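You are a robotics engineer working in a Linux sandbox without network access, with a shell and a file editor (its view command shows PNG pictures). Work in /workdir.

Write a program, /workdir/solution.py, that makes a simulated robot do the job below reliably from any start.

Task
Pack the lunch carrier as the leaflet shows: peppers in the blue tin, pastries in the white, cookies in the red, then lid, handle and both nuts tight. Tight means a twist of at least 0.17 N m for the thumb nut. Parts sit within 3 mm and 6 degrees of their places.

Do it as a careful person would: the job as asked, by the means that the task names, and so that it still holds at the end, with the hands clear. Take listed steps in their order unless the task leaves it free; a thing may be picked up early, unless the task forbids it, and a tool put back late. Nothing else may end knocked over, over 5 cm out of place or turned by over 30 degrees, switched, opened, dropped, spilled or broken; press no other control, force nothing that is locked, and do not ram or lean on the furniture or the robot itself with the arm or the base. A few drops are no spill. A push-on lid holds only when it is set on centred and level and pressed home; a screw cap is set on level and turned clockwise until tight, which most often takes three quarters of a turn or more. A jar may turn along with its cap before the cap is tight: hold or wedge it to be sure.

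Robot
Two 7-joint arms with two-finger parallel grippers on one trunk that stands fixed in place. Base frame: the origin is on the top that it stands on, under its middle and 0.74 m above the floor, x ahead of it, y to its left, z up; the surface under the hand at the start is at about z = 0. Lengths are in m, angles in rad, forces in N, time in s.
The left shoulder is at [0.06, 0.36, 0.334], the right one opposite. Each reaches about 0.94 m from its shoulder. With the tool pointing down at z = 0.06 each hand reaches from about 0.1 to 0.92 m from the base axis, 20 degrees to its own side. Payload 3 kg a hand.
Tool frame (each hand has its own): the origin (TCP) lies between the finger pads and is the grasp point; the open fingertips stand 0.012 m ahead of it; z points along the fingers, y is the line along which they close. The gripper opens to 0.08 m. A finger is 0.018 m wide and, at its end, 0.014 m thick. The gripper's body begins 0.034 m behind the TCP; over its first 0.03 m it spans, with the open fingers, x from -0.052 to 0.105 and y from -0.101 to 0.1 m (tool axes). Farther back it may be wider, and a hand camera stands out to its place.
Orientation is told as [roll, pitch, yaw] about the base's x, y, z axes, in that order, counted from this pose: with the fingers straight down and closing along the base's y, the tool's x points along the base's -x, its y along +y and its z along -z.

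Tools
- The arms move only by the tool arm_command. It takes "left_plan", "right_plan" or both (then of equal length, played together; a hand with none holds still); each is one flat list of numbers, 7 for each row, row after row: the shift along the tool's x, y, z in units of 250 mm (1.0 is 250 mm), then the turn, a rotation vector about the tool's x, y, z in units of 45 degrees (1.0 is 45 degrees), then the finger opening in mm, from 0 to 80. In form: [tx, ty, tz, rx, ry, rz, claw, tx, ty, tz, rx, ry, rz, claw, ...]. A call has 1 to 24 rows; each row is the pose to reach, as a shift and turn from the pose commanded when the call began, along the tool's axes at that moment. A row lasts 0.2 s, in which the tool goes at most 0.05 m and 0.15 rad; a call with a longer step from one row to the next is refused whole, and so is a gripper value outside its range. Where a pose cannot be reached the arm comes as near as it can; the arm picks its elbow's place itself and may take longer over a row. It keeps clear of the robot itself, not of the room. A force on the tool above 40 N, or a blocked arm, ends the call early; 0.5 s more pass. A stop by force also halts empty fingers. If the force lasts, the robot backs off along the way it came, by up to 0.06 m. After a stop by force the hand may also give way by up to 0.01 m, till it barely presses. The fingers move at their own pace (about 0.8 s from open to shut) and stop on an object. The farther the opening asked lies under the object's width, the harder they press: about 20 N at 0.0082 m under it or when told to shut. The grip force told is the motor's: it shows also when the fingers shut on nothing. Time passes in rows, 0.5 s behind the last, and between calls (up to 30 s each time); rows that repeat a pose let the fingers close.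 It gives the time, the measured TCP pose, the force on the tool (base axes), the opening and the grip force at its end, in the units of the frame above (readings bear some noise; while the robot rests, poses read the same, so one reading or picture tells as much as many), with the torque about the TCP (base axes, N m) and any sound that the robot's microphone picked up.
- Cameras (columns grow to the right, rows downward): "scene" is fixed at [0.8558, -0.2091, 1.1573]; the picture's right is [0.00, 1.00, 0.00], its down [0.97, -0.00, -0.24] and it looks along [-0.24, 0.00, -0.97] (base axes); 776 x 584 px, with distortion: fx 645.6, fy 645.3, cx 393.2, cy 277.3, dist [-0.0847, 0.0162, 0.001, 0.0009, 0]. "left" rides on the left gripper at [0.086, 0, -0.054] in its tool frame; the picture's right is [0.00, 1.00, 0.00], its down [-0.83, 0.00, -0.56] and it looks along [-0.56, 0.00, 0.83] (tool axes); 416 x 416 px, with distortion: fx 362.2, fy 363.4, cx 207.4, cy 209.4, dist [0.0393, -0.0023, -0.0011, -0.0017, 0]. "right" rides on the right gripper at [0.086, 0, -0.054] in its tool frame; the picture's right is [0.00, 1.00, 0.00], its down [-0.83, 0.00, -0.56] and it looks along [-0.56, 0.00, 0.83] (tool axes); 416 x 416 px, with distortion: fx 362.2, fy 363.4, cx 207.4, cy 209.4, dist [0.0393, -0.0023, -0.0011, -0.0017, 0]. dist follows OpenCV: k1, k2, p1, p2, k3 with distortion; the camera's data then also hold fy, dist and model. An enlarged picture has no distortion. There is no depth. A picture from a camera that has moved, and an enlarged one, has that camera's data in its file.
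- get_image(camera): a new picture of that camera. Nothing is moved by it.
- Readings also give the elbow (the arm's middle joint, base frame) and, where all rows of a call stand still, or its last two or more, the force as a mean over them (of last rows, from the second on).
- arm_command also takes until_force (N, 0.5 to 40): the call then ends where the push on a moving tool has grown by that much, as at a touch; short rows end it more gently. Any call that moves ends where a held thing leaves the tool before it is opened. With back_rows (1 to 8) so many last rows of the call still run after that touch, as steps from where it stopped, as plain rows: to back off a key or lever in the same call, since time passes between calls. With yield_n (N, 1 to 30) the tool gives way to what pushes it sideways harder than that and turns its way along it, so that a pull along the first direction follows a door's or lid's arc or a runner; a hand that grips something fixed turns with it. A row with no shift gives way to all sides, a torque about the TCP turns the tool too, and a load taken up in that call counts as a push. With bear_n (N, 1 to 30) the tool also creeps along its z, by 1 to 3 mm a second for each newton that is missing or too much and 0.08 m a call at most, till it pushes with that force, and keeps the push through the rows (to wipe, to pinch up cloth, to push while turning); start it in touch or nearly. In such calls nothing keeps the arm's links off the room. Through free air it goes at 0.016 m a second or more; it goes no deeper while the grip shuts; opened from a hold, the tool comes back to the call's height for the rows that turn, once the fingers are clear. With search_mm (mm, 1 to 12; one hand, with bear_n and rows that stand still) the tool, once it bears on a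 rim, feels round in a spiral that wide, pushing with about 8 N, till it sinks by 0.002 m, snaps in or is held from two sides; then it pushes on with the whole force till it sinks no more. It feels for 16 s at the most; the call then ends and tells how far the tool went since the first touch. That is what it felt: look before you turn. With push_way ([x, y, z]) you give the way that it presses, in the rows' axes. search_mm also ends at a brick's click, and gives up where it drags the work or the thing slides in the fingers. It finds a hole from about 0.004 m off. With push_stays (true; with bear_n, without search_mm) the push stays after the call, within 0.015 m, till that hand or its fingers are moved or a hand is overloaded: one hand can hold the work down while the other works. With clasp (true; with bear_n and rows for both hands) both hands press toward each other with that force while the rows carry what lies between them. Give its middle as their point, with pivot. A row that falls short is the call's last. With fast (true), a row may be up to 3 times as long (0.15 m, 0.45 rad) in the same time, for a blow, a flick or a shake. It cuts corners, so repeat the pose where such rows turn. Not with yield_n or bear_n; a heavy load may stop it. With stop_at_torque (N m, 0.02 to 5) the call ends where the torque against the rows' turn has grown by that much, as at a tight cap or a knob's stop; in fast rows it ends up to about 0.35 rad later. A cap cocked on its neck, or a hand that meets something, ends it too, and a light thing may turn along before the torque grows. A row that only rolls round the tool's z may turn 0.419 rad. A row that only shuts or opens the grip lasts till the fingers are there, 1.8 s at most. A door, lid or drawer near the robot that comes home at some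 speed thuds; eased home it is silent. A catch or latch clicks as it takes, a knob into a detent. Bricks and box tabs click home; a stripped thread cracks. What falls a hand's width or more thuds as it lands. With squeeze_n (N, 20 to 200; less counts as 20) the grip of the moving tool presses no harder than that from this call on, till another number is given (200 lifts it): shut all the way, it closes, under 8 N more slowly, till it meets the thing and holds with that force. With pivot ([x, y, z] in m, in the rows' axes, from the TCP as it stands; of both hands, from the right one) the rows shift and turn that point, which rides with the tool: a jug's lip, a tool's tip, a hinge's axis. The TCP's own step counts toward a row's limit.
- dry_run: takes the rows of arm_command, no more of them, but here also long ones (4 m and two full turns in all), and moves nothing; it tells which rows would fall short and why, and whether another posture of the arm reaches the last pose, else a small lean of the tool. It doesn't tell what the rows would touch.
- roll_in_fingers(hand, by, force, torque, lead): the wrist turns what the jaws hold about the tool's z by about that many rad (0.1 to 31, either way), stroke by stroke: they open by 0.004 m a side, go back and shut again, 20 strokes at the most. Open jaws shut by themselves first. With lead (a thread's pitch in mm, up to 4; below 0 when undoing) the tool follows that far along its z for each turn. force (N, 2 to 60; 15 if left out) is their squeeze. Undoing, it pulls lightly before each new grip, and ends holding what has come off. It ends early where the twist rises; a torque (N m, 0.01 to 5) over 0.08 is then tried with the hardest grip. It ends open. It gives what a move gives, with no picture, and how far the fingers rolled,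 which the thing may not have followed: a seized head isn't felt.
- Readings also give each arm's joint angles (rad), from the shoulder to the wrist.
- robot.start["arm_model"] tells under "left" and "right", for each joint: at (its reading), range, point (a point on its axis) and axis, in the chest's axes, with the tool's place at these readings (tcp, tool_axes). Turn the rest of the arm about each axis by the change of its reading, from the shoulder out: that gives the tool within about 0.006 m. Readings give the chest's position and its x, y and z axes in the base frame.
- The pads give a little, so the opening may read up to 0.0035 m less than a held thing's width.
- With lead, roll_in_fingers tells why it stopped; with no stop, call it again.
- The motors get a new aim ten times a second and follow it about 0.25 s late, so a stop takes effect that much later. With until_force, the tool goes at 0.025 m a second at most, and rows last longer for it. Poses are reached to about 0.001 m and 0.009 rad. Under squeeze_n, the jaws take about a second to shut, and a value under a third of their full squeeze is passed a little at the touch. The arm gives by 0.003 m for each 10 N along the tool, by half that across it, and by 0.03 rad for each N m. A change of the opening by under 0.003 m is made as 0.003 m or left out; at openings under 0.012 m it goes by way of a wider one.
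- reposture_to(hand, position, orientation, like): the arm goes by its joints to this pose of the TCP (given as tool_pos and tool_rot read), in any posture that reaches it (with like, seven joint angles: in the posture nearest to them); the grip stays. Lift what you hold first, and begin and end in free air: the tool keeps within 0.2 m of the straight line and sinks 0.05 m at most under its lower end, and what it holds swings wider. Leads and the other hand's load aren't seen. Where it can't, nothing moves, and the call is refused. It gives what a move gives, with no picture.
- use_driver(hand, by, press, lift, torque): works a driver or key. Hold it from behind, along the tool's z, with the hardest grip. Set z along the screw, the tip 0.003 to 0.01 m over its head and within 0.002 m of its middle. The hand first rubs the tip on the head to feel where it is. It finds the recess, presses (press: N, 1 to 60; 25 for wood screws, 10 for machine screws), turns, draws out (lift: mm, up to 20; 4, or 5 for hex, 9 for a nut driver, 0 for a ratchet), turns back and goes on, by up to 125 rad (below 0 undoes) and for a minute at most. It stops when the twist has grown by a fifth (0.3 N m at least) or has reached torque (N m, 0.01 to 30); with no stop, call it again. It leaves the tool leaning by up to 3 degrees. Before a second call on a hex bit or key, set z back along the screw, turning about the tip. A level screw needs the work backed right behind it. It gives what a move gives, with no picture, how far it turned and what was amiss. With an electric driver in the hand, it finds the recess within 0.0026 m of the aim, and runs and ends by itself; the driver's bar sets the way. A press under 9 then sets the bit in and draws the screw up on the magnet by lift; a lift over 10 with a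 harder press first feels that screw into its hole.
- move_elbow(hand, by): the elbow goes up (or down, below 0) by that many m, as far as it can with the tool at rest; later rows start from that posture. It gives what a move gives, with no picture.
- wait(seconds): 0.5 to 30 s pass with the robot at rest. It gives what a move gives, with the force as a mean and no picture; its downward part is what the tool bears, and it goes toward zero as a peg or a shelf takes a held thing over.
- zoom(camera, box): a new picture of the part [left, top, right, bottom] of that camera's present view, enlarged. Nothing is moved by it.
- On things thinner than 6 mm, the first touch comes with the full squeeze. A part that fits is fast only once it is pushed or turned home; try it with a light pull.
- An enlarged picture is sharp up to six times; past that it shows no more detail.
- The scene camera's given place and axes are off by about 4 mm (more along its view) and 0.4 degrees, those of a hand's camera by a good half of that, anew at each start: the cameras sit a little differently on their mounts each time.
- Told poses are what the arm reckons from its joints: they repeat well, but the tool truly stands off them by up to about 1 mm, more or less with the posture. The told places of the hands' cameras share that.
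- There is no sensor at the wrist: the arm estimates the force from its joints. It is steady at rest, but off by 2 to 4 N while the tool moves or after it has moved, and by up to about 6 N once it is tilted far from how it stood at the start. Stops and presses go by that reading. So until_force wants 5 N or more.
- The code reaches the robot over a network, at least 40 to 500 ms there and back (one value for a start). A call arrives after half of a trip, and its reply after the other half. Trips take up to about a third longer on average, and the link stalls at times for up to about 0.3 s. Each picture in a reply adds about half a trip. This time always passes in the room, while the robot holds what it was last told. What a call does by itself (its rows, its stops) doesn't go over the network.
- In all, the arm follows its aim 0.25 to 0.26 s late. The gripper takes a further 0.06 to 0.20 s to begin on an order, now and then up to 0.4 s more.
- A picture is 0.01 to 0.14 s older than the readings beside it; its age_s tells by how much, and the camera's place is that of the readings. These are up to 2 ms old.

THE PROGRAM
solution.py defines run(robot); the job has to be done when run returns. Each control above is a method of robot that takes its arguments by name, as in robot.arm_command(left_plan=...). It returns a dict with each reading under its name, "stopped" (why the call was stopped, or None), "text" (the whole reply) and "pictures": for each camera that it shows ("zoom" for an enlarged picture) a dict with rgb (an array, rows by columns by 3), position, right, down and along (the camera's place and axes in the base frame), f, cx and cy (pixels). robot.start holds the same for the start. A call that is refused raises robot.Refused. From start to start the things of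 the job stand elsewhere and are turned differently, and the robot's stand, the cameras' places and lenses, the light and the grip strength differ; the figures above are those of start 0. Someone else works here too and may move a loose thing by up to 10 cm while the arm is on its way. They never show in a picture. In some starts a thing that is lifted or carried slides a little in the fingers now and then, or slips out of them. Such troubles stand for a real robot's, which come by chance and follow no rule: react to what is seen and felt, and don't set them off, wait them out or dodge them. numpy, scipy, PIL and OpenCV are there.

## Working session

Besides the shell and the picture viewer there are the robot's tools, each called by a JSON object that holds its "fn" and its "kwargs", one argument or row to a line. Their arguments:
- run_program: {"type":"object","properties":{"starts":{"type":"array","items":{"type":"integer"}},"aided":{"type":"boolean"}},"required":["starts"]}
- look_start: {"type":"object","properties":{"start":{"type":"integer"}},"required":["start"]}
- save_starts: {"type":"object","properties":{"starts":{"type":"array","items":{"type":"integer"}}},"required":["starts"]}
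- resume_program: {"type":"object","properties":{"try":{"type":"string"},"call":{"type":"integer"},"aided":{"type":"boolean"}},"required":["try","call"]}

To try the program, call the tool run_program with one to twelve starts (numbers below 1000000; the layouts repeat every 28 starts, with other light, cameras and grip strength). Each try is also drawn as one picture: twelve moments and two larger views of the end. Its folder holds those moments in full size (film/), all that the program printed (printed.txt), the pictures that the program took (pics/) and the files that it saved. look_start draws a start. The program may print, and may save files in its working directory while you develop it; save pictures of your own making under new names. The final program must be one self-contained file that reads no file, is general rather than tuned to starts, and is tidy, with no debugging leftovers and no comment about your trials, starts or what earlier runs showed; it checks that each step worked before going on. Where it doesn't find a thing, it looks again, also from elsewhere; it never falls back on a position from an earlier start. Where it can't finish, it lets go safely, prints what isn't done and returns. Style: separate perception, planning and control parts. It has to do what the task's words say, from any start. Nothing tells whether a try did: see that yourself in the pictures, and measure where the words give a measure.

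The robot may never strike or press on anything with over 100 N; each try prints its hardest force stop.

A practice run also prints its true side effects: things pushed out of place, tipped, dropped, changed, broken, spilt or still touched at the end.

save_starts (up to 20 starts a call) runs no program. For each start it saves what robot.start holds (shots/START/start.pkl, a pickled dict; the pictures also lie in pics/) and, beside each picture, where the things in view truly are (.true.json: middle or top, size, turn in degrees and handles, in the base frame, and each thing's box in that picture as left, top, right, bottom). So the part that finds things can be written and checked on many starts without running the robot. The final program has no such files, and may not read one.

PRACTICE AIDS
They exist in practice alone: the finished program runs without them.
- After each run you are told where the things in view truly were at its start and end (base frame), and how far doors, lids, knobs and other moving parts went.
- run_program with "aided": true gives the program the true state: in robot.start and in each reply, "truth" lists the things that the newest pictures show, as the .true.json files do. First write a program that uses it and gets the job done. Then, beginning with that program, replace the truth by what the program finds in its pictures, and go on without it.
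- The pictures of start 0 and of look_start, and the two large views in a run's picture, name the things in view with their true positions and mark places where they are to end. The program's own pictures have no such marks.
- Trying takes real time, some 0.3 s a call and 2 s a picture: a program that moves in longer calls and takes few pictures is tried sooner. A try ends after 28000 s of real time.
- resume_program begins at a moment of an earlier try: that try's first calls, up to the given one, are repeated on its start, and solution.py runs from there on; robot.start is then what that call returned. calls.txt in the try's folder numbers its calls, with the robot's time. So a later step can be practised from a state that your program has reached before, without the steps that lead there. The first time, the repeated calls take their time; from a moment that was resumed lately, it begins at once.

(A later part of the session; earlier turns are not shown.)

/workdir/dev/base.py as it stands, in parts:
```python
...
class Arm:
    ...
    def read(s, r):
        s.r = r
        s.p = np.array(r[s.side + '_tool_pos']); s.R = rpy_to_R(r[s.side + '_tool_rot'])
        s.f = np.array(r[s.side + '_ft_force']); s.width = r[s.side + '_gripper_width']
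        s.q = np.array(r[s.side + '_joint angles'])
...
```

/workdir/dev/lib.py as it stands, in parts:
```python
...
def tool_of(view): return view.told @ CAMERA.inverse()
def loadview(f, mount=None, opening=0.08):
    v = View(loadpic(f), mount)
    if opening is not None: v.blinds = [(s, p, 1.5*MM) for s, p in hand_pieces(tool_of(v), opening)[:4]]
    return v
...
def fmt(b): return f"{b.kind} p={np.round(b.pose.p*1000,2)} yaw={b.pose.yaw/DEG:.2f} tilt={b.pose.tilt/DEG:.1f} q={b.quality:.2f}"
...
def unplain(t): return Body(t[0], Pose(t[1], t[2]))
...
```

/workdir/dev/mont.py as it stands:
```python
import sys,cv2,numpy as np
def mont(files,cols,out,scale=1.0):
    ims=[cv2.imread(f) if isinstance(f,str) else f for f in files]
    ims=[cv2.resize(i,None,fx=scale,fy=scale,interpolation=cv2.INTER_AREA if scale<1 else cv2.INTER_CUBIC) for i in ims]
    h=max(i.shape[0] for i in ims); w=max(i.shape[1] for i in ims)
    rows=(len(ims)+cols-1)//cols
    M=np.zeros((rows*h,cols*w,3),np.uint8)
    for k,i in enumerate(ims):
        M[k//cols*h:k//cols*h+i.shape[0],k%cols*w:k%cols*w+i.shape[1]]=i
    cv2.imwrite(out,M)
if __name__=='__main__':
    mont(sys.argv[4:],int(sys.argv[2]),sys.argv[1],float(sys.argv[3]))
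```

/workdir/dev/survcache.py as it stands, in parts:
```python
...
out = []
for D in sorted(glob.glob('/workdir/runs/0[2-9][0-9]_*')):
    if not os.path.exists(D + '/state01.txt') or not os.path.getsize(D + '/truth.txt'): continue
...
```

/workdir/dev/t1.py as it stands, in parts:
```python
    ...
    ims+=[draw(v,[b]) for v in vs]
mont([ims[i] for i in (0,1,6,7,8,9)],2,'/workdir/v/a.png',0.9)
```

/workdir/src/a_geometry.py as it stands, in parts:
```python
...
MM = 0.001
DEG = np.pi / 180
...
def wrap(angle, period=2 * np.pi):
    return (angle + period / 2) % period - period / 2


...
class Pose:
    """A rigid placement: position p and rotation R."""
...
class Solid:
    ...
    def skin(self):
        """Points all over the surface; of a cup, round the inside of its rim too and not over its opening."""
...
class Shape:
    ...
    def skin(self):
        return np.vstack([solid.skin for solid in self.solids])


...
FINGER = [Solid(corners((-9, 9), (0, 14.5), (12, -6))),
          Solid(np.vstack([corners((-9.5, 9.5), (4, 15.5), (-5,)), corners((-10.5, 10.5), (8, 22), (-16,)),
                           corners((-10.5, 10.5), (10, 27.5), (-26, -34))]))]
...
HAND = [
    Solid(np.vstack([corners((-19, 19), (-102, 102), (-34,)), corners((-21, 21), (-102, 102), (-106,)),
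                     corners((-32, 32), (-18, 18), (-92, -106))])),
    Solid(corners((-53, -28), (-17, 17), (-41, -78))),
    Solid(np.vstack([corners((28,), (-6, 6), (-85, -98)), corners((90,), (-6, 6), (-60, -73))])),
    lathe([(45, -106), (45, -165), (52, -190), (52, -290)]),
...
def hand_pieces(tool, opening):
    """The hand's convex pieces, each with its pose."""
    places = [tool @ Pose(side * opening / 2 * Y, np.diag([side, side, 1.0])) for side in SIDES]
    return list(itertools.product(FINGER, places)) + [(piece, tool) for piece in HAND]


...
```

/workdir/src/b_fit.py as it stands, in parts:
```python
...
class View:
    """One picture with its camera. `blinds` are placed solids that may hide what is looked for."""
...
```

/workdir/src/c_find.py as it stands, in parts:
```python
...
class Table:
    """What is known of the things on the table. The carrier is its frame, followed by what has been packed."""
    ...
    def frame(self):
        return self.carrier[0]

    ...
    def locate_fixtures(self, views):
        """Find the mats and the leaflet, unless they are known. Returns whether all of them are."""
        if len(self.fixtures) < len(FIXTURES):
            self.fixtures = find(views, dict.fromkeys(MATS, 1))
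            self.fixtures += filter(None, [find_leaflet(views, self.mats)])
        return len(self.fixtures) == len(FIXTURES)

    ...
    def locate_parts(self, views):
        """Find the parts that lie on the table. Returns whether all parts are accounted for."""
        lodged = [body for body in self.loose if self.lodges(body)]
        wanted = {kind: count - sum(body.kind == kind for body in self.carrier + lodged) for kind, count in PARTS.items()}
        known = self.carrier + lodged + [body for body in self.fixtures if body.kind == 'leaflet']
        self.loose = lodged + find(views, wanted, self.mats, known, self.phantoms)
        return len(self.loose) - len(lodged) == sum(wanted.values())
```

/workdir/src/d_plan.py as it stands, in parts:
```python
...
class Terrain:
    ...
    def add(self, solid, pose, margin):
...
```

{"fn": "run_program", "kwargs": {
  "starts": [280,281,282,283,284,285,287,288,289,291,292,304],
  "aided": true
}}

```text
start 280: the program ran to its end; ended at 48 s after 25 calls; force stops 0; side effects: none; picture: runs/032_start280/film.png
truly, at the start (base frame, m): carrier frame middle [0.47, -0.183, 0.082], turned 16.0 degrees; blue food tin middle [0.604, -0.414, 0.036], turned 4.0 degrees; white food tin middle [0.617, -0.621, 0.03], turned 69.0 degrees; red food tin middle [0.377, -0.409, 0.026], turned 169.0 degrees; stuffed pepper middle [0.638, -0.098, 0.019], turned 173.0 degrees; stuffed pepper middle [0.564, -0.059, 0.029], turned 96.0 degrees; stuffed pepper middle [0.562, 0.189, 0.029], turned -83.0 degrees; stuffed pepper middle [0.544, 0.296, 0.019], turned 3.0 degrees; coiled pastry middle [0.565, 0.056, 0.019], turned 19.0 degrees; coiled pastry middle [0.397, 0.249, 0.019], turned -128.0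 degrees; syrup cookie middle [0.48, -0.044, 0.019], turned 160.0 degrees; syrup cookie middle [0.479, 0.059, 0.019], turned 91.0 degrees; syrup cookie middle [0.494, 0.151, 0.019], turned 100.0 degrees; syrup cookie middle [0.477, 0.257, 0.019], turned -14.0 degrees; carrier lid middle [0.398, -0.55, 0.021], turned -179.0 degrees; carrier handle middle [0.409, 0.06, 0.03], turned 91.0 degrees
truly, at the end (base frame, m): carrier frame middle [0.47, -0.183, 0.082], turned 16.0 degrees; blue food tin middle [0.604, -0.414, 0.036], turned 4.0 degrees; white food tin middle [0.617, -0.621, 0.03], turned 69.0 degrees; red food tin middle [0.377, -0.409, 0.026], turned 169.0 degrees; stuffed pepper middle [0.638, -0.098, 0.019], turned 173.0 degrees; stuffed pepper middle [0.564, -0.059, 0.029], turned 96.0 degrees; stuffed pepper middle [0.562, 0.189, 0.029], turned -83.0 degrees; stuffed pepper middle [0.544, 0.296, 0.019], turned 3.0 degrees; coiled pastry middle [0.565, 0.056, 0.019], turned 19.0 degrees; coiled pastry middle [0.397, 0.249, 0.019], turned -128.0 degrees; syrup cookie middle [0.48, -0.044, 0.019], turned 160.0 degrees; syrup cookie middle [0.479, 0.059, 0.019], turned 91.0 degrees; syrup cookie middle [0.494, 0.151, 0.019], turned 100.0 degrees; syrup cookie middle [0.477, 0.257, 0.019], turned -14.0 degrees; carrier lid middle [0.398, -0.55, 0.021], turned -179.0 degrees; carrier handle middle [0.409, 0.06, 0.03], turned 91.0 degrees
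[25 48] stopped as asked
[25 48] end

start 281: the program ran to its end; ended at 54 s after 24 calls; force stops 0; side effects: none; picture: runs/032_start281/film.png
truly, at the start (base frame, m): carrier frame middle [0.508, -0.178, 0.082], turned 87.0 degrees; blue food tin middle [0.6, -0.429, 0.036], turned -179.0 degrees; white food tin middle [0.582, -0.614, 0.03], turned -102.0 degrees; red food tin middle [0.379, -0.391, 0.026], turned 35.0 degrees; stuffed pepper middle [0.636, -0.103, 0.019], turned 22.0 degrees; stuffed pepper middle [0.703, 0.042, 0.02], turned 99.0 degrees; stuffed pepper middle [0.617, 0.112, 0.029], turned -90.0 degrees; stuffed pepper middle [0.563, 0.206, 0.029], turned 166.0 degrees; coiled pastry middle [0.555, -0.015, 0.019], turned 90.0 degrees; coiled pastry middle [0.645, 0.212, 0.019], turned -166.0 degrees; syrup cookie middle [0.539, 0.067, 0.019], turned 148.0 degrees; syrup cookie middle [0.478, 0.058, 0.019], turned 90.0 degrees; syrup cookie middle [0.393, 0.26, 0.019], turned 19.0 degrees; syrup cookie middle [0.487, 0.212, 0.019], turned 94.0 degrees; carrier lid middle [0.429, -0.559, 0.021], turned 86.0 degrees; carrier handle middle [0.408, 0.06, 0.03], turned 90.0 degrees
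truly, at the end (base frame, m): carrier frame middle [0.508, -0.178, 0.082], turned 87.0 degrees; blue food tin middle [0.6, -0.429, 0.036], turned -179.0 degrees; white food tin middle [0.582, -0.614, 0.03], turned -102.0 degrees; red food tin middle [0.379, -0.391, 0.026], turned 35.0 degrees; stuffed pepper middle [0.636, -0.103, 0.019], turned 22.0 degrees; stuffed pepper middle [0.703, 0.042, 0.02], turned 99.0 degrees; stuffed pepper middle [0.617, 0.112, 0.029], turned -90.0 degrees; stuffed pepper middle [0.563, 0.206, 0.029], turned 166.0 degrees; coiled pastry middle [0.555, -0.015, 0.019], turned 90.0 degrees; coiled pastry middle [0.645, 0.212, 0.019], turned -166.0 degrees; syrup cookie middle [0.539, 0.067, 0.019], turned 148.0 degrees; syrup cookie middle [0.478, 0.058, 0.019], turned 90.0 degrees; syrup cookie middle [0.393, 0.26, 0.019], turned 19.0 degrees; syrup cookie middle [0.487, 0.212, 0.019], turned 94.0 degrees; carrier lid middle [0.429, -0.559, 0.021], turned 86.0 degrees; carrier handle middle [0.408, 0.06, 0.03], turned 90.0 degrees
[24 53] stopped as asked
[24 53] end

start 282: the program ran to its end; ended at 46 s after 24 calls; force stops 0; side effects: none; picture: runs/032_start282/film.png
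truly, at the start (base frame, m): carrier frame middle [0.506, -0.17, 0.082], turned -153.0 degrees; blue food tin middle [0.576, -0.423, 0.036], turned -24.0 degrees; white food tin middle [0.658, -0.619, 0.03], turned 88.0 degrees; red food tin middle [0.341, -0.441, 0.023], turned 43.0 degrees; stuffed pepper middle [0.656, -0.1, 0.019], turned -179.0 degrees; stuffed pepper middle [0.657, 0.025, 0.029], turned -33.0 degrees; stuffed pepper middle [0.631, 0.21, 0.029], turned 49.0 degrees; stuffed pepper middle [0.653, 0.308, 0.019], turned -11.0 degrees; coiled pastry middle [0.542, -0.02, 0.019], turned 173.0 degrees; coiled pastry middle [0.555, 0.075, 0.019], turned 90.0 degrees; syrup cookie middle [0.478, -0.02, 0.019], turned 90.0 degrees; syrup cookie middle [0.478, 0.058, 0.019], turned 90.0 degrees; syrup cookie middle [0.412, 0.18, 0.019], turned 144.0 degrees; syrup cookie middle [0.401, 0.259, 0.019], turned -30.0 degrees; carrier lid middle [0.39, -0.616, 0.021], turned 82.0 degrees; carrier handle middle [0.408, 0.06, 0.03], turned 90.0 degrees
truly, at the end (base frame, m): carrier frame middle [0.506, -0.17, 0.082], turned -153.0 degrees; blue food tin middle [0.576, -0.423, 0.036], turned -24.0 degrees; white food tin middle [0.658, -0.619, 0.03], turned 88.0 degrees; red food tin middle [0.341, -0.441, 0.023], turned 43.0 degrees; stuffed pepper middle [0.656, -0.1, 0.019], turned -179.0 degrees; stuffed pepper middle [0.657, 0.025, 0.029], turned -33.0 degrees; stuffed pepper middle [0.631, 0.21, 0.029], turned 49.0 degrees; stuffed pepper middle [0.653, 0.308, 0.019], turned -11.0 degrees; coiled pastry middle [0.542, -0.02, 0.019], turned 173.0 degrees; coiled pastry middle [0.555, 0.075, 0.019], turned 90.0 degrees; syrup cookie middle [0.478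, -0.02, 0.019], turned 90.0 degrees; syrup cookie middle [0.478, 0.058, 0.019], turned 90.0 degrees; syrup cookie middle [0.412, 0.18, 0.019], turned 144.0 degrees; syrup cookie middle [0.401, 0.259, 0.019], turned -30.0 degrees; carrier lid middle [0.39, -0.616, 0.021], turned 82.0 degrees; carrier handle middle [0.408, 0.06, 0.03], turned 90.0 degrees
[24 46] stopped as asked
[24 46] end

start 283: the program ran to its end; ended at 50 s after 25 calls; force stops 0; side effects: none; picture: runs/032_start283/film.png
truly, at the start (base frame, m): carrier frame middle [0.467, -0.189, 0.082], turned 91.0 degrees; blue food tin middle [0.641, -0.322, 0.036], turned -37.0 degrees; white food tin middle [0.595, -0.578, 0.03], turned 92.0 degrees; red food tin middle [0.371, -0.448, 0.026], turned -174.0 degrees; stuffed pepper middle [0.649, -0.035, 0.029], turned 99.0 degrees; stuffed pepper middle [0.63, 0.058, 0.029], turned 90.0 degrees; stuffed pepper middle [0.55, 0.288, 0.021], turned 31.0 degrees; stuffed pepper middle [0.641, 0.303, 0.019], turned -2.0 degrees; coiled pastry middle [0.55, -0.032, 0.019], turned -127.0 degrees; coiled pastry middle [0.571, 0.112, 0.019], turned 176.0 degrees; syrup cookie middle [0.465, -0.01, 0.019], turned -126.0 degrees; syrup cookie middle [0.478, 0.058, 0.019], turned 90.0 degrees; syrup cookie middle [0.537, 0.213, 0.019], turned -69.0 degrees; syrup cookie middle [0.451, 0.263, 0.019], turned -128.0 degrees; carrier lid middle [0.445, -0.583, 0.021], turned 92.0 degrees; carrier handle middle [0.408, 0.06, 0.03], turned 90.0 degrees
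truly, at the end (base frame, m): carrier frame middle [0.467, -0.189, 0.082], turned 91.0 degrees; blue food tin middle [0.641, -0.322, 0.036], turned -37.0 degrees; white food tin middle [0.595, -0.578, 0.03], turned 92.0 degrees; red food tin middle [0.371, -0.448, 0.026], turned -174.0 degrees; stuffed pepper middle [0.649, -0.035, 0.029], turned 99.0 degrees; stuffed pepper middle [0.63, 0.058, 0.029], turned 90.0 degrees; stuffed pepper middle [0.55, 0.288, 0.021], turned 31.0 degrees; stuffed pepper middle [0.641, 0.303, 0.019], turned -2.0 degrees; coiled pastry middle [0.55, -0.032, 0.019], turned -127.0 degrees; coiled pastry middle [0.571, 0.112, 0.019], turned 176.0 degrees; syrup cookie middle [0.465, -0.01, 0.019], turned -126.0 degrees; syrup cookie middle [0.478, 0.058, 0.019], turned 90.0 degrees; syrup cookie middle [0.537, 0.213, 0.019], turned -69.0 degrees; syrup cookie middle [0.451, 0.263, 0.019], turned -128.0 degrees; carrier lid middle [0.445, -0.583, 0.021], turned 92.0 degrees; carrier handle middle [0.408, 0.06, 0.03], turned 90.0 degrees
[25 49] stopped as asked
[25 49] end

start 284: the program ran to its end; ended at 46 s after 24 calls; force stops 0; side effects: none; picture: runs/032_start284/film.png
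truly, at the start (base frame, m): carrier frame middle [0.539, -0.178, 0.082], turned -128.0 degrees; blue food tin middle [0.636, -0.357, 0.036], turned -2.0 degrees; white food tin middle [0.647, -0.605, 0.03], turned -61.0 degrees; red food tin middle [0.448, -0.393, 0.026], turned 92.0 degrees; stuffed pepper middle [0.704, -0.048, 0.019], turned 91.0 degrees; stuffed pepper middle [0.667, 0.244, 0.029], turned 172.0 degrees; stuffed pepper middle [0.645, 0.07, 0.029], turned -179.0 degrees; stuffed pepper middle [0.534, 0.328, 0.021], turned -169.0 degrees; coiled pastry middle [0.555, -0.015, 0.019], turned 90.0 degrees; coiled pastry middle [0.555, 0.075, 0.019], turned 90.0 degrees; syrup cookie middle [0.463, -0.028, 0.019], turned -44.0 degrees; syrup cookie middle [0.488, 0.05, 0.019], turned 141.0 degrees; syrup cookie middle [0.628, 0.153, 0.019], turned 126.0 degrees; syrup cookie middle [0.41, 0.259, 0.019], turned -28.0 degrees; carrier lid middle [0.413, -0.58, 0.021], turned -73.0 degrees; carrier handle middle [0.408, 0.06, 0.03], turned 90.0 degrees
truly, at the end (base frame, m): carrier frame middle [0.539, -0.178, 0.082], turned -128.0 degrees; blue food tin middle [0.636, -0.357, 0.036], turned -2.0 degrees; white food tin middle [0.647, -0.605, 0.03], turned -61.0 degrees; red food tin middle [0.448, -0.393, 0.026], turned 92.0 degrees; stuffed pepper middle [0.704, -0.048, 0.019], turned 91.0 degrees; stuffed pepper middle [0.667, 0.244, 0.029], turned 172.0 degrees; stuffed pepper middle [0.645, 0.07, 0.029], turned -179.0 degrees; stuffed pepper middle [0.534, 0.328, 0.021], turned -169.0 degrees; coiled pastry middle [0.555, -0.015, 0.019], turned 90.0 degrees; coiled pastry middle [0.555, 0.075, 0.019], turned 90.0 degrees; syrup cookie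 middle [0.463, -0.028, 0.019], turned -44.0 degrees; syrup cookie middle [0.488, 0.05, 0.019], turned 141.0 degrees; syrup cookie middle [0.628, 0.153, 0.019], turned 126.0 degrees; syrup cookie middle [0.41, 0.259, 0.019], turned -28.0 degrees; carrier lid middle [0.413, -0.58, 0.021], turned -73.0 degrees; carrier handle middle [0.408, 0.06, 0.03], turned 90.0 degrees
[24 46] stopped as asked
[24 46] end

start 285: the program ran to its end; ended at 49 s after 26 calls; force stops 0; side effects: none; picture: runs/032_start285/film.png
truly, at the start (base frame, m): carrier frame middle [0.533, -0.18, 0.082], turned -96.0 degrees; blue food tin middle [0.622, -0.413, 0.036], turned 86.0 degrees; white food tin middle [0.64, -0.591, 0.03], turned 90.0 degrees; red food tin middle [0.417, -0.368, 0.026], turned 5.0 degrees; stuffed pepper middle [0.676, -0.103, 0.019], turned 7.0 degrees; stuffed pepper middle [0.661, 0.065, 0.029], turned 137.0 degrees; stuffed pepper middle [0.63, 0.136, 0.029], turned 90.0 degrees; stuffed pepper middle [0.585, 0.307, 0.019], turned 152.0 degrees; coiled pastry middle [0.555, -0.015, 0.019], turned 90.0 degrees; coiled pastry middle [0.548, 0.082, 0.019], turned 95.0 degrees; syrup cookie middle [0.478, -0.02, 0.019], turned 90.0 degrees; syrup cookie middle [0.459, 0.044, 0.019], turned -13.0 degrees; syrup cookie middle [0.418, 0.181, 0.019], turned 100.0 degrees; syrup cookie middle [0.408, 0.264, 0.019], turned -15.0 degrees; carrier lid middle [0.486, -0.615, 0.021], turned -88.0 degrees; carrier handle middle [0.408, 0.06, 0.03], turned 90.0 degrees
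truly, at the end (base frame, m): carrier frame middle [0.533, -0.18, 0.082], turned -96.0 degrees; blue food tin middle [0.622, -0.413, 0.036], turned 86.0 degrees; white food tin middle [0.64, -0.591, 0.03], turned 90.0 degrees; red food tin middle [0.417, -0.368, 0.026], turned 5.0 degrees; stuffed pepper middle [0.676, -0.103, 0.019], turned 7.0 degrees; stuffed pepper middle [0.661, 0.065, 0.029], turned 137.0 degrees; stuffed pepper middle [0.63, 0.136, 0.029], turned 90.0 degrees; stuffed pepper middle [0.585, 0.307, 0.019], turned 152.0 degrees; coiled pastry middle [0.555, -0.015, 0.019], turned 90.0 degrees; coiled pastry middle [0.548, 0.082, 0.019], turned 95.0 degrees; syrup cookie middle [0.478, -0.02, 0.019], turned 90.0 degrees; syrup cookie middle [0.459, 0.044, 0.019], turned -13.0 degrees; syrup cookie middle [0.418, 0.181, 0.019], turned 100.0 degrees; syrup cookie middle [0.408, 0.264, 0.019], turned -15.0 degrees; carrier lid middle [0.486, -0.615, 0.021], turned -88.0 degrees; carrier handle middle [0.408, 0.06, 0.03], turned 90.0 degrees
[26 49] stopped as asked
[26 49] end

start 287: the program ran to its end; ended at 60 s after 24 calls; force stops 0; side effects: none; picture: runs/032_start287/film.png
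truly, at the start (base frame, m): carrier frame middle [0.51, -0.155, 0.082], turned 169.0 degrees; blue food tin middle [0.607, -0.37, 0.036], turned 91.0 degrees; white food tin middle [0.609, -0.556, 0.03], turned 91.0 degrees; red food tin middle [0.416, -0.339, 0.026], turned -72.0 degrees; stuffed pepper middle [0.647, -0.06, 0.029], turned -11.0 degrees; stuffed pepper middle [0.63, 0.058, 0.029], turned 90.0 degrees; stuffed pepper middle [0.406, 0.284, 0.022], turned 177.0 degrees; stuffed pepper middle [0.598, 0.193, 0.029], turned 100.0 degrees; coiled pastry middle [0.555, -0.015, 0.019], turned 90.0 degrees; coiled pastry middle [0.555, 0.075, 0.019], turned 90.0 degrees; syrup cookie middle [0.475, -0.039, 0.019], turned -36.0 degrees; syrup cookie middle [0.478, 0.058, 0.019], turned 90.0 degrees; syrup cookie middle [0.481, 0.286, 0.011], turned 57.0 degrees; syrup cookie middle [0.624, 0.128, 0.019], turned -37.0 degrees; carrier lid middle [0.433, -0.57, 0.021], turned 163.0 degrees; carrier handle middle [0.383, 0.149, 0.03], turned -99.0 degrees
truly, at the end (base frame, m): carrier frame middle [0.51, -0.155, 0.082], turned 169.0 degrees; blue food tin middle [0.607, -0.37, 0.036], turned 91.0 degrees; white food tin middle [0.609, -0.556, 0.03], turned 91.0 degrees; red food tin middle [0.416, -0.339, 0.026], turned -72.0 degrees; stuffed pepper middle [0.647, -0.06, 0.029], turned -11.0 degrees; stuffed pepper middle [0.63, 0.058, 0.029], turned 90.0 degrees; stuffed pepper middle [0.406, 0.284, 0.022], turned 177.0 degrees; stuffed pepper middle [0.598, 0.193, 0.029], turned 100.0 degrees; coiled pastry middle [0.555, -0.015, 0.019], turned 90.0 degrees; coiled pastry middle [0.555, 0.075, 0.019], turned 90.0 degrees; syrup cookie middle [0.475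, -0.039, 0.019], turned -36.0 degrees; syrup cookie middle [0.478, 0.058, 0.019], turned 90.0 degrees; syrup cookie middle [0.481, 0.286, 0.011], turned 57.0 degrees; syrup cookie middle [0.624, 0.128, 0.019], turned -37.0 degrees; carrier lid middle [0.433, -0.57, 0.021], turned 163.0 degrees; carrier handle middle [0.383, 0.149, 0.03], turned -99.0 degrees
[24 59] stopped as asked
[24 59] end

start 288: the program ran to its end; ended at 76 s after 33 calls; force stops 0; side effects: none; picture: runs/032_start288/film.png
truly, at the start (base frame, m): carrier frame middle [0.451, -0.14, 0.082], turned -178.0 degrees; blue food tin middle [0.638, -0.343, 0.036], turned -81.0 degrees; white food tin middle [0.633, -0.627, 0.03], turned -130.0 degrees; red food tin middle [0.384, -0.382, 0.026], turned -84.0 degrees; stuffed pepper middle [0.664, -0.1, 0.019], turned 22.0 degrees; stuffed pepper middle [0.7, 0.06, 0.019], turned -85.0 degrees; stuffed pepper middle [0.65, 0.125, 0.029], turned -75.0 degrees; stuffed pepper middle [0.643, 0.258, 0.029], turned 100.0 degrees; coiled pastry middle [0.577, -0.003, 0.019], turned -112.0 degrees; coiled pastry middle [0.41, 0.25, 0.019], turned -57.0 degrees; syrup cookie middle [0.478, -0.02, 0.019], turned 90.0 degrees; syrup cookie middle [0.458, 0.059, 0.019], turned 145.0 degrees; syrup cookie middle [0.571, 0.137, 0.019], turned -74.0 degrees; syrup cookie middle [0.54, 0.076, 0.019], turned -13.0 degrees; carrier lid middle [0.424, -0.629, 0.021], turned -96.0 degrees; carrier handle middle [0.408, 0.06, 0.03], turned 90.0 degrees
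truly, at the end (base frame, m): carrier frame middle [0.451, -0.14, 0.082], turned -178.0 degrees; blue food tin middle [0.638, -0.343, 0.036], turned -81.0 degrees; white food tin middle [0.633, -0.627, 0.03], turned -130.0 degrees; red food tin middle [0.384, -0.382, 0.026], turned -84.0 degrees; stuffed pepper middle [0.664, -0.1, 0.019], turned 22.0 degrees; stuffed pepper middle [0.7, 0.06, 0.019], turned -85.0 degrees; stuffed pepper middle [0.65, 0.125, 0.029], turned -75.0 degrees; stuffed pepper middle [0.643, 0.258, 0.029], turned 100.0 degrees; coiled pastry middle [0.577, -0.003, 0.019], turned -112.0 degrees; coiled pastry middle [0.41, 0.25, 0.019], turned -57.0 degrees; syrup cookie middle [0.478, -0.02, 0.019], turned 90.0 degrees; syrup cookie middle [0.458, 0.059, 0.019], turned 145.0 degrees; syrup cookie middle [0.571, 0.137, 0.019], turned -74.0 degrees; syrup cookie middle [0.54, 0.076, 0.019], turned -13.0 degrees; carrier lid middle [0.424, -0.629, 0.021], turned -96.0 degrees; carrier handle middle [0.408, 0.06, 0.03], turned 90.0 degrees
[33 76] stopped as asked
[33 76] end

start 289: the program ran to its end; ended at 59 s after 25 calls; force stops 0; side effects: none; picture: runs/032_start289/film.png
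truly, at the start (base frame, m): carrier frame middle [0.406, -0.188, 0.082], turned 179.0 degrees; blue food tin middle [0.618, -0.38, 0.036], turned 142.0 degrees; white food tin middle [0.616, -0.599, 0.03], turned -70.0 degrees; red food tin middle [0.344, -0.321, 0.023], turned 0.0 degrees; stuffed pepper middle [0.63, -0.02, 0.029], turned 90.0 degrees; stuffed pepper middle [0.63, 0.058, 0.029], turned 90.0 degrees; stuffed pepper middle [0.63, 0.136, 0.029], turned 90.0 degrees; stuffed pepper middle [0.537, 0.252, 0.029], turned -171.0 degrees; coiled pastry middle [0.548, -0.053, 0.019], turned 168.0 degrees; coiled pastry middle [0.556, 0.149, 0.019], turned -49.0 degrees; syrup cookie middle [0.478, -0.02, 0.019], turned 90.0 degrees; syrup cookie middle [0.478, 0.058, 0.019], turned 90.0 degrees; syrup cookie middle [0.478, 0.136, 0.019], turned 90.0 degrees; syrup cookie middle [0.641, 0.216, 0.019], turned -75.0 degrees; carrier lid middle [0.431, -0.499, 0.021], turned -156.0 degrees; carrier handle middle [0.399, 0.033, 0.03], turned 72.0 degrees
truly, at the end (base frame, m): carrier frame middle [0.406, -0.188, 0.082], turned 179.0 degrees; blue food tin middle [0.618, -0.38, 0.036], turned 142.0 degrees; white food tin middle [0.616, -0.599, 0.03], turned -70.0 degrees; red food tin middle [0.344, -0.321, 0.023], turned 0.0 degrees; stuffed pepper middle [0.63, -0.02, 0.029], turned 90.0 degrees; stuffed pepper middle [0.63, 0.058, 0.029], turned 90.0 degrees; stuffed pepper middle [0.63, 0.136, 0.029], turned 90.0 degrees; stuffed pepper middle [0.537, 0.252, 0.029], turned -171.0 degrees; coiled pastry middle [0.548, -0.053, 0.019], turned 168.0 degrees; coiled pastry middle [0.556, 0.149, 0.019], turned -49.0 degrees; syrup cookie middle [0.478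, -0.02, 0.019], turned 90.0 degrees; syrup cookie middle [0.478, 0.058, 0.019], turned 90.0 degrees; syrup cookie middle [0.478, 0.136, 0.019], turned 90.0 degrees; syrup cookie middle [0.641, 0.216, 0.019], turned -75.0 degrees; carrier lid middle [0.431, -0.499, 0.021], turned -156.0 degrees; carrier handle middle [0.399, 0.033, 0.03], turned 72.0 degrees
[25 59] stopped as asked
[25 59] end

start 291: the program ran to its end; ended at 48 s after 24 calls; force stops 0; side effects: none; picture: runs/032_start291/film.png
truly, at the start (base frame, m): carrier frame middle [0.476, -0.166, 0.082], turned 89.0 degrees; blue food tin middle [0.632, -0.401, 0.036], turned 22.0 degrees; white food tin middle [0.592, -0.575, 0.03], turned 88.0 degrees; red food tin middle [0.323, -0.305, 0.019], turned -97.0 degrees; stuffed pepper middle [0.63, -0.02, 0.029], turned 90.0 degrees; stuffed pepper middle [0.63, 0.058, 0.029], turned 90.0 degrees; stuffed pepper middle [0.625, 0.307, 0.019], turned 6.0 degrees; stuffed pepper middle [0.418, 0.283, 0.023], turned -28.0 degrees; coiled pastry middle [0.548, -0.023, 0.019], turned 175.0 degrees; coiled pastry middle [0.555, 0.075, 0.019], turned 90.0 degrees; syrup cookie middle [0.478, -0.02, 0.019], turned 90.0 degrees; syrup cookie middle [0.478, 0.058, 0.019], turned 90.0 degrees; syrup cookie middle [0.56, 0.279, 0.015], turned -124.0 degrees; syrup cookie middle [0.411, 0.201, 0.019], turned 3.0 degrees; carrier lid middle [0.427, -0.609, 0.021], turned 39.0 degrees; carrier handle middle [0.408, 0.06, 0.03], turned 90.0 degrees
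truly, at the end (base frame, m): carrier frame middle [0.476, -0.166, 0.082], turned 89.0 degrees; blue food tin middle [0.632, -0.401, 0.036], turned 22.0 degrees; white food tin middle [0.592, -0.575, 0.03], turned 88.0 degrees; red food tin middle [0.323, -0.305, 0.019], turned -97.0 degrees; stuffed pepper middle [0.63, -0.02, 0.029], turned 90.0 degrees; stuffed pepper middle [0.63, 0.058, 0.029], turned 90.0 degrees; stuffed pepper middle [0.625, 0.307, 0.019], turned 6.0 degrees; stuffed pepper middle [0.418, 0.283, 0.023], turned -28.0 degrees; coiled pastry middle [0.548, -0.023, 0.019], turned 175.0 degrees; coiled pastry middle [0.555, 0.075, 0.019], turned 90.0 degrees; syrup cookie middle [0.478, -0.02, 0.019], turned 90.0 degrees; syrup cookie middle [0.478, 0.058, 0.019], turned 90.0 degrees; syrup cookie middle [0.56, 0.279, 0.015], turned -124.0 degrees; syrup cookie middle [0.411, 0.201, 0.019], turned 3.0 degrees; carrier lid middle [0.427, -0.609, 0.021], turned 39.0 degrees; carrier handle middle [0.408, 0.06, 0.03], turned 90.0 degrees
[24 47] stopped as asked
[24 47] end

start 292: the program ran to its end; ended at 52 s after 24 calls; force stops 0; side effects: none; picture: runs/032_start292/film.png
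truly, at the start (base frame, m): carrier frame middle [0.453, -0.162, 0.082], turned -15.0 degrees; blue food tin middle [0.595, -0.382, 0.036], turned 90.0 degrees; white food tin middle [0.656, -0.621, 0.03], turned -66.0 degrees; red food tin middle [0.393, -0.391, 0.026], turned -125.0 degrees; stuffed pepper middle [0.669, -0.049, 0.029], turned 115.0 degrees; stuffed pepper middle [0.63, 0.058, 0.029], turned 90.0 degrees; stuffed pepper middle [0.63, 0.136, 0.029], turned 90.0 degrees; stuffed pepper middle [0.627, 0.284, 0.022], turned -102.0 degrees; coiled pastry middle [0.563, -0.025, 0.019], turned -99.0 degrees; coiled pastry middle [0.498, 0.157, 0.019], turned 79.0 degrees; syrup cookie middle [0.559, 0.044, 0.019], turned 121.0 degrees; syrup cookie middle [0.492, 0.053, 0.019], turned -166.0 degrees; syrup cookie middle [0.547, 0.271, 0.017], turned 122.0 degrees; syrup cookie middle [0.406, 0.185, 0.019], turned 69.0 degrees; carrier lid middle [0.403, -0.608, 0.021], turned 66.0 degrees; carrier handle middle [0.408, 0.06, 0.03], turned 90.0 degrees
truly, at the end (base frame, m): carrier frame middle [0.453, -0.162, 0.082], turned -15.0 degrees; blue food tin middle [0.595, -0.382, 0.036], turned 90.0 degrees; white food tin middle [0.656, -0.621, 0.03], turned -66.0 degrees; red food tin middle [0.393, -0.391, 0.026], turned -125.0 degrees; stuffed pepper middle [0.669, -0.049, 0.029], turned 115.0 degrees; stuffed pepper middle [0.63, 0.058, 0.029], turned 90.0 degrees; stuffed pepper middle [0.63, 0.136, 0.029], turned 90.0 degrees; stuffed pepper middle [0.627, 0.284, 0.022], turned -102.0 degrees; coiled pastry middle [0.563, -0.025, 0.019], turned -99.0 degrees; coiled pastry middle [0.498, 0.157, 0.019], turned 79.0 degrees; syrup cookie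 middle [0.559, 0.044, 0.019], turned 121.0 degrees; syrup cookie middle [0.492, 0.053, 0.019], turned -166.0 degrees; syrup cookie middle [0.547, 0.271, 0.017], turned 122.0 degrees; syrup cookie middle [0.406, 0.185, 0.019], turned 69.0 degrees; carrier lid middle [0.403, -0.608, 0.021], turned 66.0 degrees; carrier handle middle [0.408, 0.06, 0.03], turned 90.0 degrees
[24 52] stopped as asked
[24 52] end

start 304: the program ran to its end; ended at 46 s after 25 calls; force stops 0; side effects: none; picture: runs/032_start304/film.png
truly, at the start (base frame, m): carrier frame middle [0.48, -0.183, 0.082], turned 110.0 degrees; blue food tin middle [0.64, -0.415, 0.036], turned 99.0 degrees; white food tin middle [0.598, -0.611, 0.03], turned 136.0 degrees; red food tin middle [0.393, -0.404, 0.026], turned 25.0 degrees; stuffed pepper middle [0.645, -0.1, 0.019], turned 22.0 degrees; stuffed pepper middle [0.654, 0.051, 0.029], turned -134.0 degrees; stuffed pepper middle [0.63, 0.136, 0.029], turned 90.0 degrees; stuffed pepper middle [0.63, 0.214, 0.029], turned 90.0 degrees; coiled pastry middle [0.548, -0.035, 0.019], turned -166.0 degrees; coiled pastry middle [0.535, 0.132, 0.019], turned -171.0 degrees; syrup cookie middle [0.478, -0.02, 0.019], turned 90.0 degrees; syrup cookie middle [0.478, 0.058, 0.019], turned 90.0 degrees; syrup cookie middle [0.463, 0.162, 0.019], turned -150.0 degrees; syrup cookie middle [0.532, 0.283, 0.015], turned 51.0 degrees; carrier lid middle [0.398, -0.595, 0.021], turned -126.0 degrees; carrier handle middle [0.401, 0.034, 0.03], turned -107.0 degrees
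truly, at the end (base frame, m): carrier frame middle [0.48, -0.183, 0.082], turned 110.0 degrees; blue food tin middle [0.64, -0.415, 0.036], turned 99.0 degrees; white food tin middle [0.598, -0.611, 0.03], turned 136.0 degrees; red food tin middle [0.393, -0.404, 0.026], turned 25.0 degrees; stuffed pepper middle [0.645, -0.1, 0.019], turned 22.0 degrees; stuffed pepper middle [0.654, 0.051, 0.029], turned -134.0 degrees; stuffed pepper middle [0.63, 0.136, 0.029], turned 90.0 degrees; stuffed pepper middle [0.63, 0.214, 0.029], turned 90.0 degrees; coiled pastry middle [0.548, -0.035, 0.019], turned -166.0 degrees; coiled pastry middle [0.535, 0.132, 0.019], turned -171.0 degrees; syrup cookie middle [0.478, -0.02, 0.019], turned 90.0 degrees; syrup cookie middle [0.478, 0.058, 0.019], turned 90.0 degrees; syrup cookie middle [0.463, 0.162, 0.019], turned -150.0 degrees; syrup cookie middle [0.532, 0.283, 0.015], turned 51.0 degrees; carrier lid middle [0.398, -0.595, 0.021], turned -126.0 degrees; carrier handle middle [0.401, 0.034, 0.03], turned -107.0 degrees
[25 46] stopped as asked
[25 46] end
```

```bash
cd /workdir; cat > dev/surv.py <<'E'
"""surv.py [regex] [fresh] : re-run the finders on the cached surveys and compare with the truth"""
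import os; os.environ['OMP_NUM_THREADS'] = os.environ['OPENBLAS_NUM_THREADS'] = '1'
import sys, re; sys.path.insert(0,'/workdir/dev')
from lib import *
cv2.setNumThreads(1)
S = pickle.load(open('/workdir/v/surveys.pkl', 'rb'))
def setup(s, more=False):
    V = [loadview(f, Pose(*s['arms']['left' if 'left' in f else 'right'][:2])) for f in s['files'] + (s['more'] if more else [])]
    for k in range(0, len(V) - 1, 2):
        for a, b in ((k, k + 1), (k + 1, k)): V[a].blinds += [(so, p, 2 * MM) for so, p in hand_pieces(tool_of(V[b]), 0.08)]
    T = Table(); T.carrier = [unplain(t) for t in s['carrier']]; T.fixtures = [unplain(t) for t in s['fixtures']]
    return V, T
mid = lambda b: b.pose((b.shape.skin.min(0) + b.shape.skin.max(0)) / 2)
def judge(s):
    V, T = setup(s); out = []
    if 'fresh' in sys.argv:
        D = pickle.load(open(f"/workdir/v/det{int(re.search(r'start(\d+)', s['name']).group(1)) % 28}.pkl", 'rb'))
        mounts = [v.mount for v in V]
        for v in V: v.mount = Pose()
        T.fixtures = []; T.locate_fixtures(V)
        for v, m in zip(V, mounts): v.mount = m
        for t in D['fixtures']:
            b = [b for b in T.fixtures if b.kind == t[0]]
            if not b or np.linalg.norm(b[0].pose.p - t[1]) > 0.006 or b[0].quality < 0.5: out.append(f'FIXTURE {t[0]} {b and fmt(b[0])} {t[1]}')
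    t0 = time.process_time(); ok = T.locate_parts(V)
    fr = [t for t in s['truth'] if t[0] == 'frame']
    truth = [t for t in s['truth'] if t[0] != 'frame' and np.linalg.norm((t[1] - (fr[0][1] if fr else T.frame.centre))[:2]) > 0.085]
    used = set()
    for k, c, yaw, tilt in truth:
        cand = [b for b in T.loose if b.kind == k and np.linalg.norm((mid(b) - c)[:2]) < 0.02]
        if not cand: out.append(f'{k} MISSING at {c} tilt {tilt}'); continue
        b = cand[0]; used.add(b); e = np.linalg.norm((mid(b) - c)[:2]) / MM
        dy = 0 if b.shape.round or b.fallen else wrap(b.pose.yaw / DEG - yaw, 180)
        if e > 6.5 or abs(dy) > 3 or abs(b.pose.tilt / DEG - tilt) > 8 or b.quality < 0.5: out.append(f"{k} err {e:.1f} yaw {dy:.1f} tilt {b.pose.tilt / DEG:.0f}/{tilt} q{b.quality:.2f}")
    out += [f'EXTRA {fmt(b)}' for b in T.loose if b not in used and b.kind != 'nut'] + [f'nut {b.pose.p[0]:.2f},{b.pose.p[1]:.2f} t{b.pose.tilt/DEG:.0f} q{b.quality:.2f}' for b in T.loose if b.kind == 'nut' and (b.quality < 0.6 or b.pose.tilt > 3*DEG)]
    return f"{s['name']} {ok} cpu {time.process_time() - t0:.0f} " + '; '.join(out)
if __name__ == '__main__':
    from multiprocessing import Pool
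    with Pool(2) as p:
        for r in p.imap(judge, [s for s in S if re.search((sys.argv + ['.'])[1], s['name'])]): print(r, flush=True)
E
python3 - <<'E'
s=open('/workdir/dev/surv.py').read()
s=s.replace("""        D = pickle.load(open(f"/workdir/v/det{int(re.search(r'start(\\d+)', s['name']).group(1)) % 28}.pkl", 'rb'))""","""        layout = int(re.search(r'start(\\d+)', s['name']).group(1)) % 28
        D = pickle.load(open(f"/workdir/v/det{layout}.pkl", 'rb'))""")
open('/workdir/dev/surv.py','w').write(s)
E
sed -i "s#glob.glob('/workdir/runs/0\[2-9\]\[0-9\]_\*')#glob.glob('/workdir/runs/0[3-9][0-9]_*')#" dev/survcache.py; python3 dev/survcache.py | cut -c1-600; timeout 500 python3 dev/surv.py . fresh
```

```text
12 [('032_start280@25', 0), ('032_start281@24', 0), ('032_start282@24', 0), ('032_start283@25', 0), ('032_start284@24', 0), ('032_start285@26', 0), ('032_start287@24', 0), ('032_start288@33', 6), ('032_start289@25', 0), ('032_start291@24', 0), ('032_start292@24', 0), ('032_start304@25', 0)]
032_start280@25 True cpu 18 nut 0.61,0.27 t32 q0.77
032_start281@24 True cpu 21 pepper err 1.8 yaw 0.0 tilt 81/86 q0.48
032_start282@24 True cpu 18 pepper err 1.2 yaw 0.0 tilt 82/86 q0.45; nut 0.52,0.27 t25 q0.73
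032_start283@25 True cpu 18 
032_start284@24 True cpu 17 pepper err 0.7 yaw 0.0 tilt 88/86 q0.44; nut 0.62,0.28 t12 q0.67
032_start285@26 True cpu 17 pepper err 0.6 yaw 0.0 tilt 78/86 q0.44
032_start287@24 True cpu 17 FIXTURE food mat food mat p=[518.38  95.49  -0.01] yaw=-0.11 tilt=0.0 q=0.71 [0.5213 0.1015 0.    ]; nut 0.62,0.27 t15 q0.64
032_start288@33 True cpu 17 FIXTURE leaflet leaflet p=[312.33 116.21   0.  ] yaw=-2.76 tilt=0.0 q=0.85 [0.3151 0.1034 0.    ]; pepper err 2.6 yaw 0.0 tilt 87/86 q0.50
032_start289@25 True cpu 19 FIXTURE leaflet leaflet p=[317.2  106.78   0.  ] yaw=-0.66 tilt=0.0 q=0.79 [0.316 0.1   0.   ]
032_start291@24 True cpu 19 
032_start292@24 True cpu 19 
032_start304@25 True cpu 15 pepper err 0.7 yaw 0.0 tilt 80/86 q0.50
```

```bash
cd /workdir; cat >> dev/lib.py <<'E'
def plainviews(vs):
    V = []
    for v in vs:
        R = v['told'][1]
        V.append(View(dict(rgb=cv2.imdecode(v['png'], 1), position=v['told'][0], right=R[:, 0], down=R[:, 1], along=R[:, 2], f=v['focal'][0], fy=v['focal'][1], cx=v['middle'][0], cy=v['middle'][1], dist=v['lens']),
                      Pose(*v['mount']), [((FINGER + HAND)[i], Pose(p, R), m) for i, p, R, m in v['blinds']]))
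    return V
def loaddrop(f):
    d = pickle.load(open(f, 'rb')); d['views'] = plainviews(d['views']); T = Table()
    for k, v in d['table'].items(): setattr(T, k, [unplain(t) for t in v])
    d['table'], d['lost'], d['place'] = T, unplain(d['lost']), unplain(d['place'])
    return d
def tile(ims, cols, size=None):
    ims = [cv2.resize(i, size, interpolation=cv2.INTER_AREA) if size else i for i in ims]
    ims += [np.zeros_like(ims[0])] * (-len(ims) % cols)
    return np.vstack([np.hstack(ims[k:k + cols]) for k in range(0, len(ims), cols)])
E
cat > /tmp/d1.py <<'E'
import sys; sys.path.insert(0,'/workdir/dev')
from lib import *
ims=[]
for f in sorted(glob.glob('/workdir/runs/031_*/drop*.pkl')):
    d = loaddrop(f)
    if not d['views']: continue
    im = np.ascontiguousarray(d['views'][0].rgb[:, :, ::-1]); cv2.putText(im, f[23:-4].replace('/drop',' ')+' '+d['kind'], (5,20), 0, 0.7, (255,255,255), 2); ims.append(im)
cv2.imwrite('/workdir/v/a.png', tile(ims, 6, (310,310))); print(len(ims))
E
python3 /tmp/d1.py
```

```text
22
```

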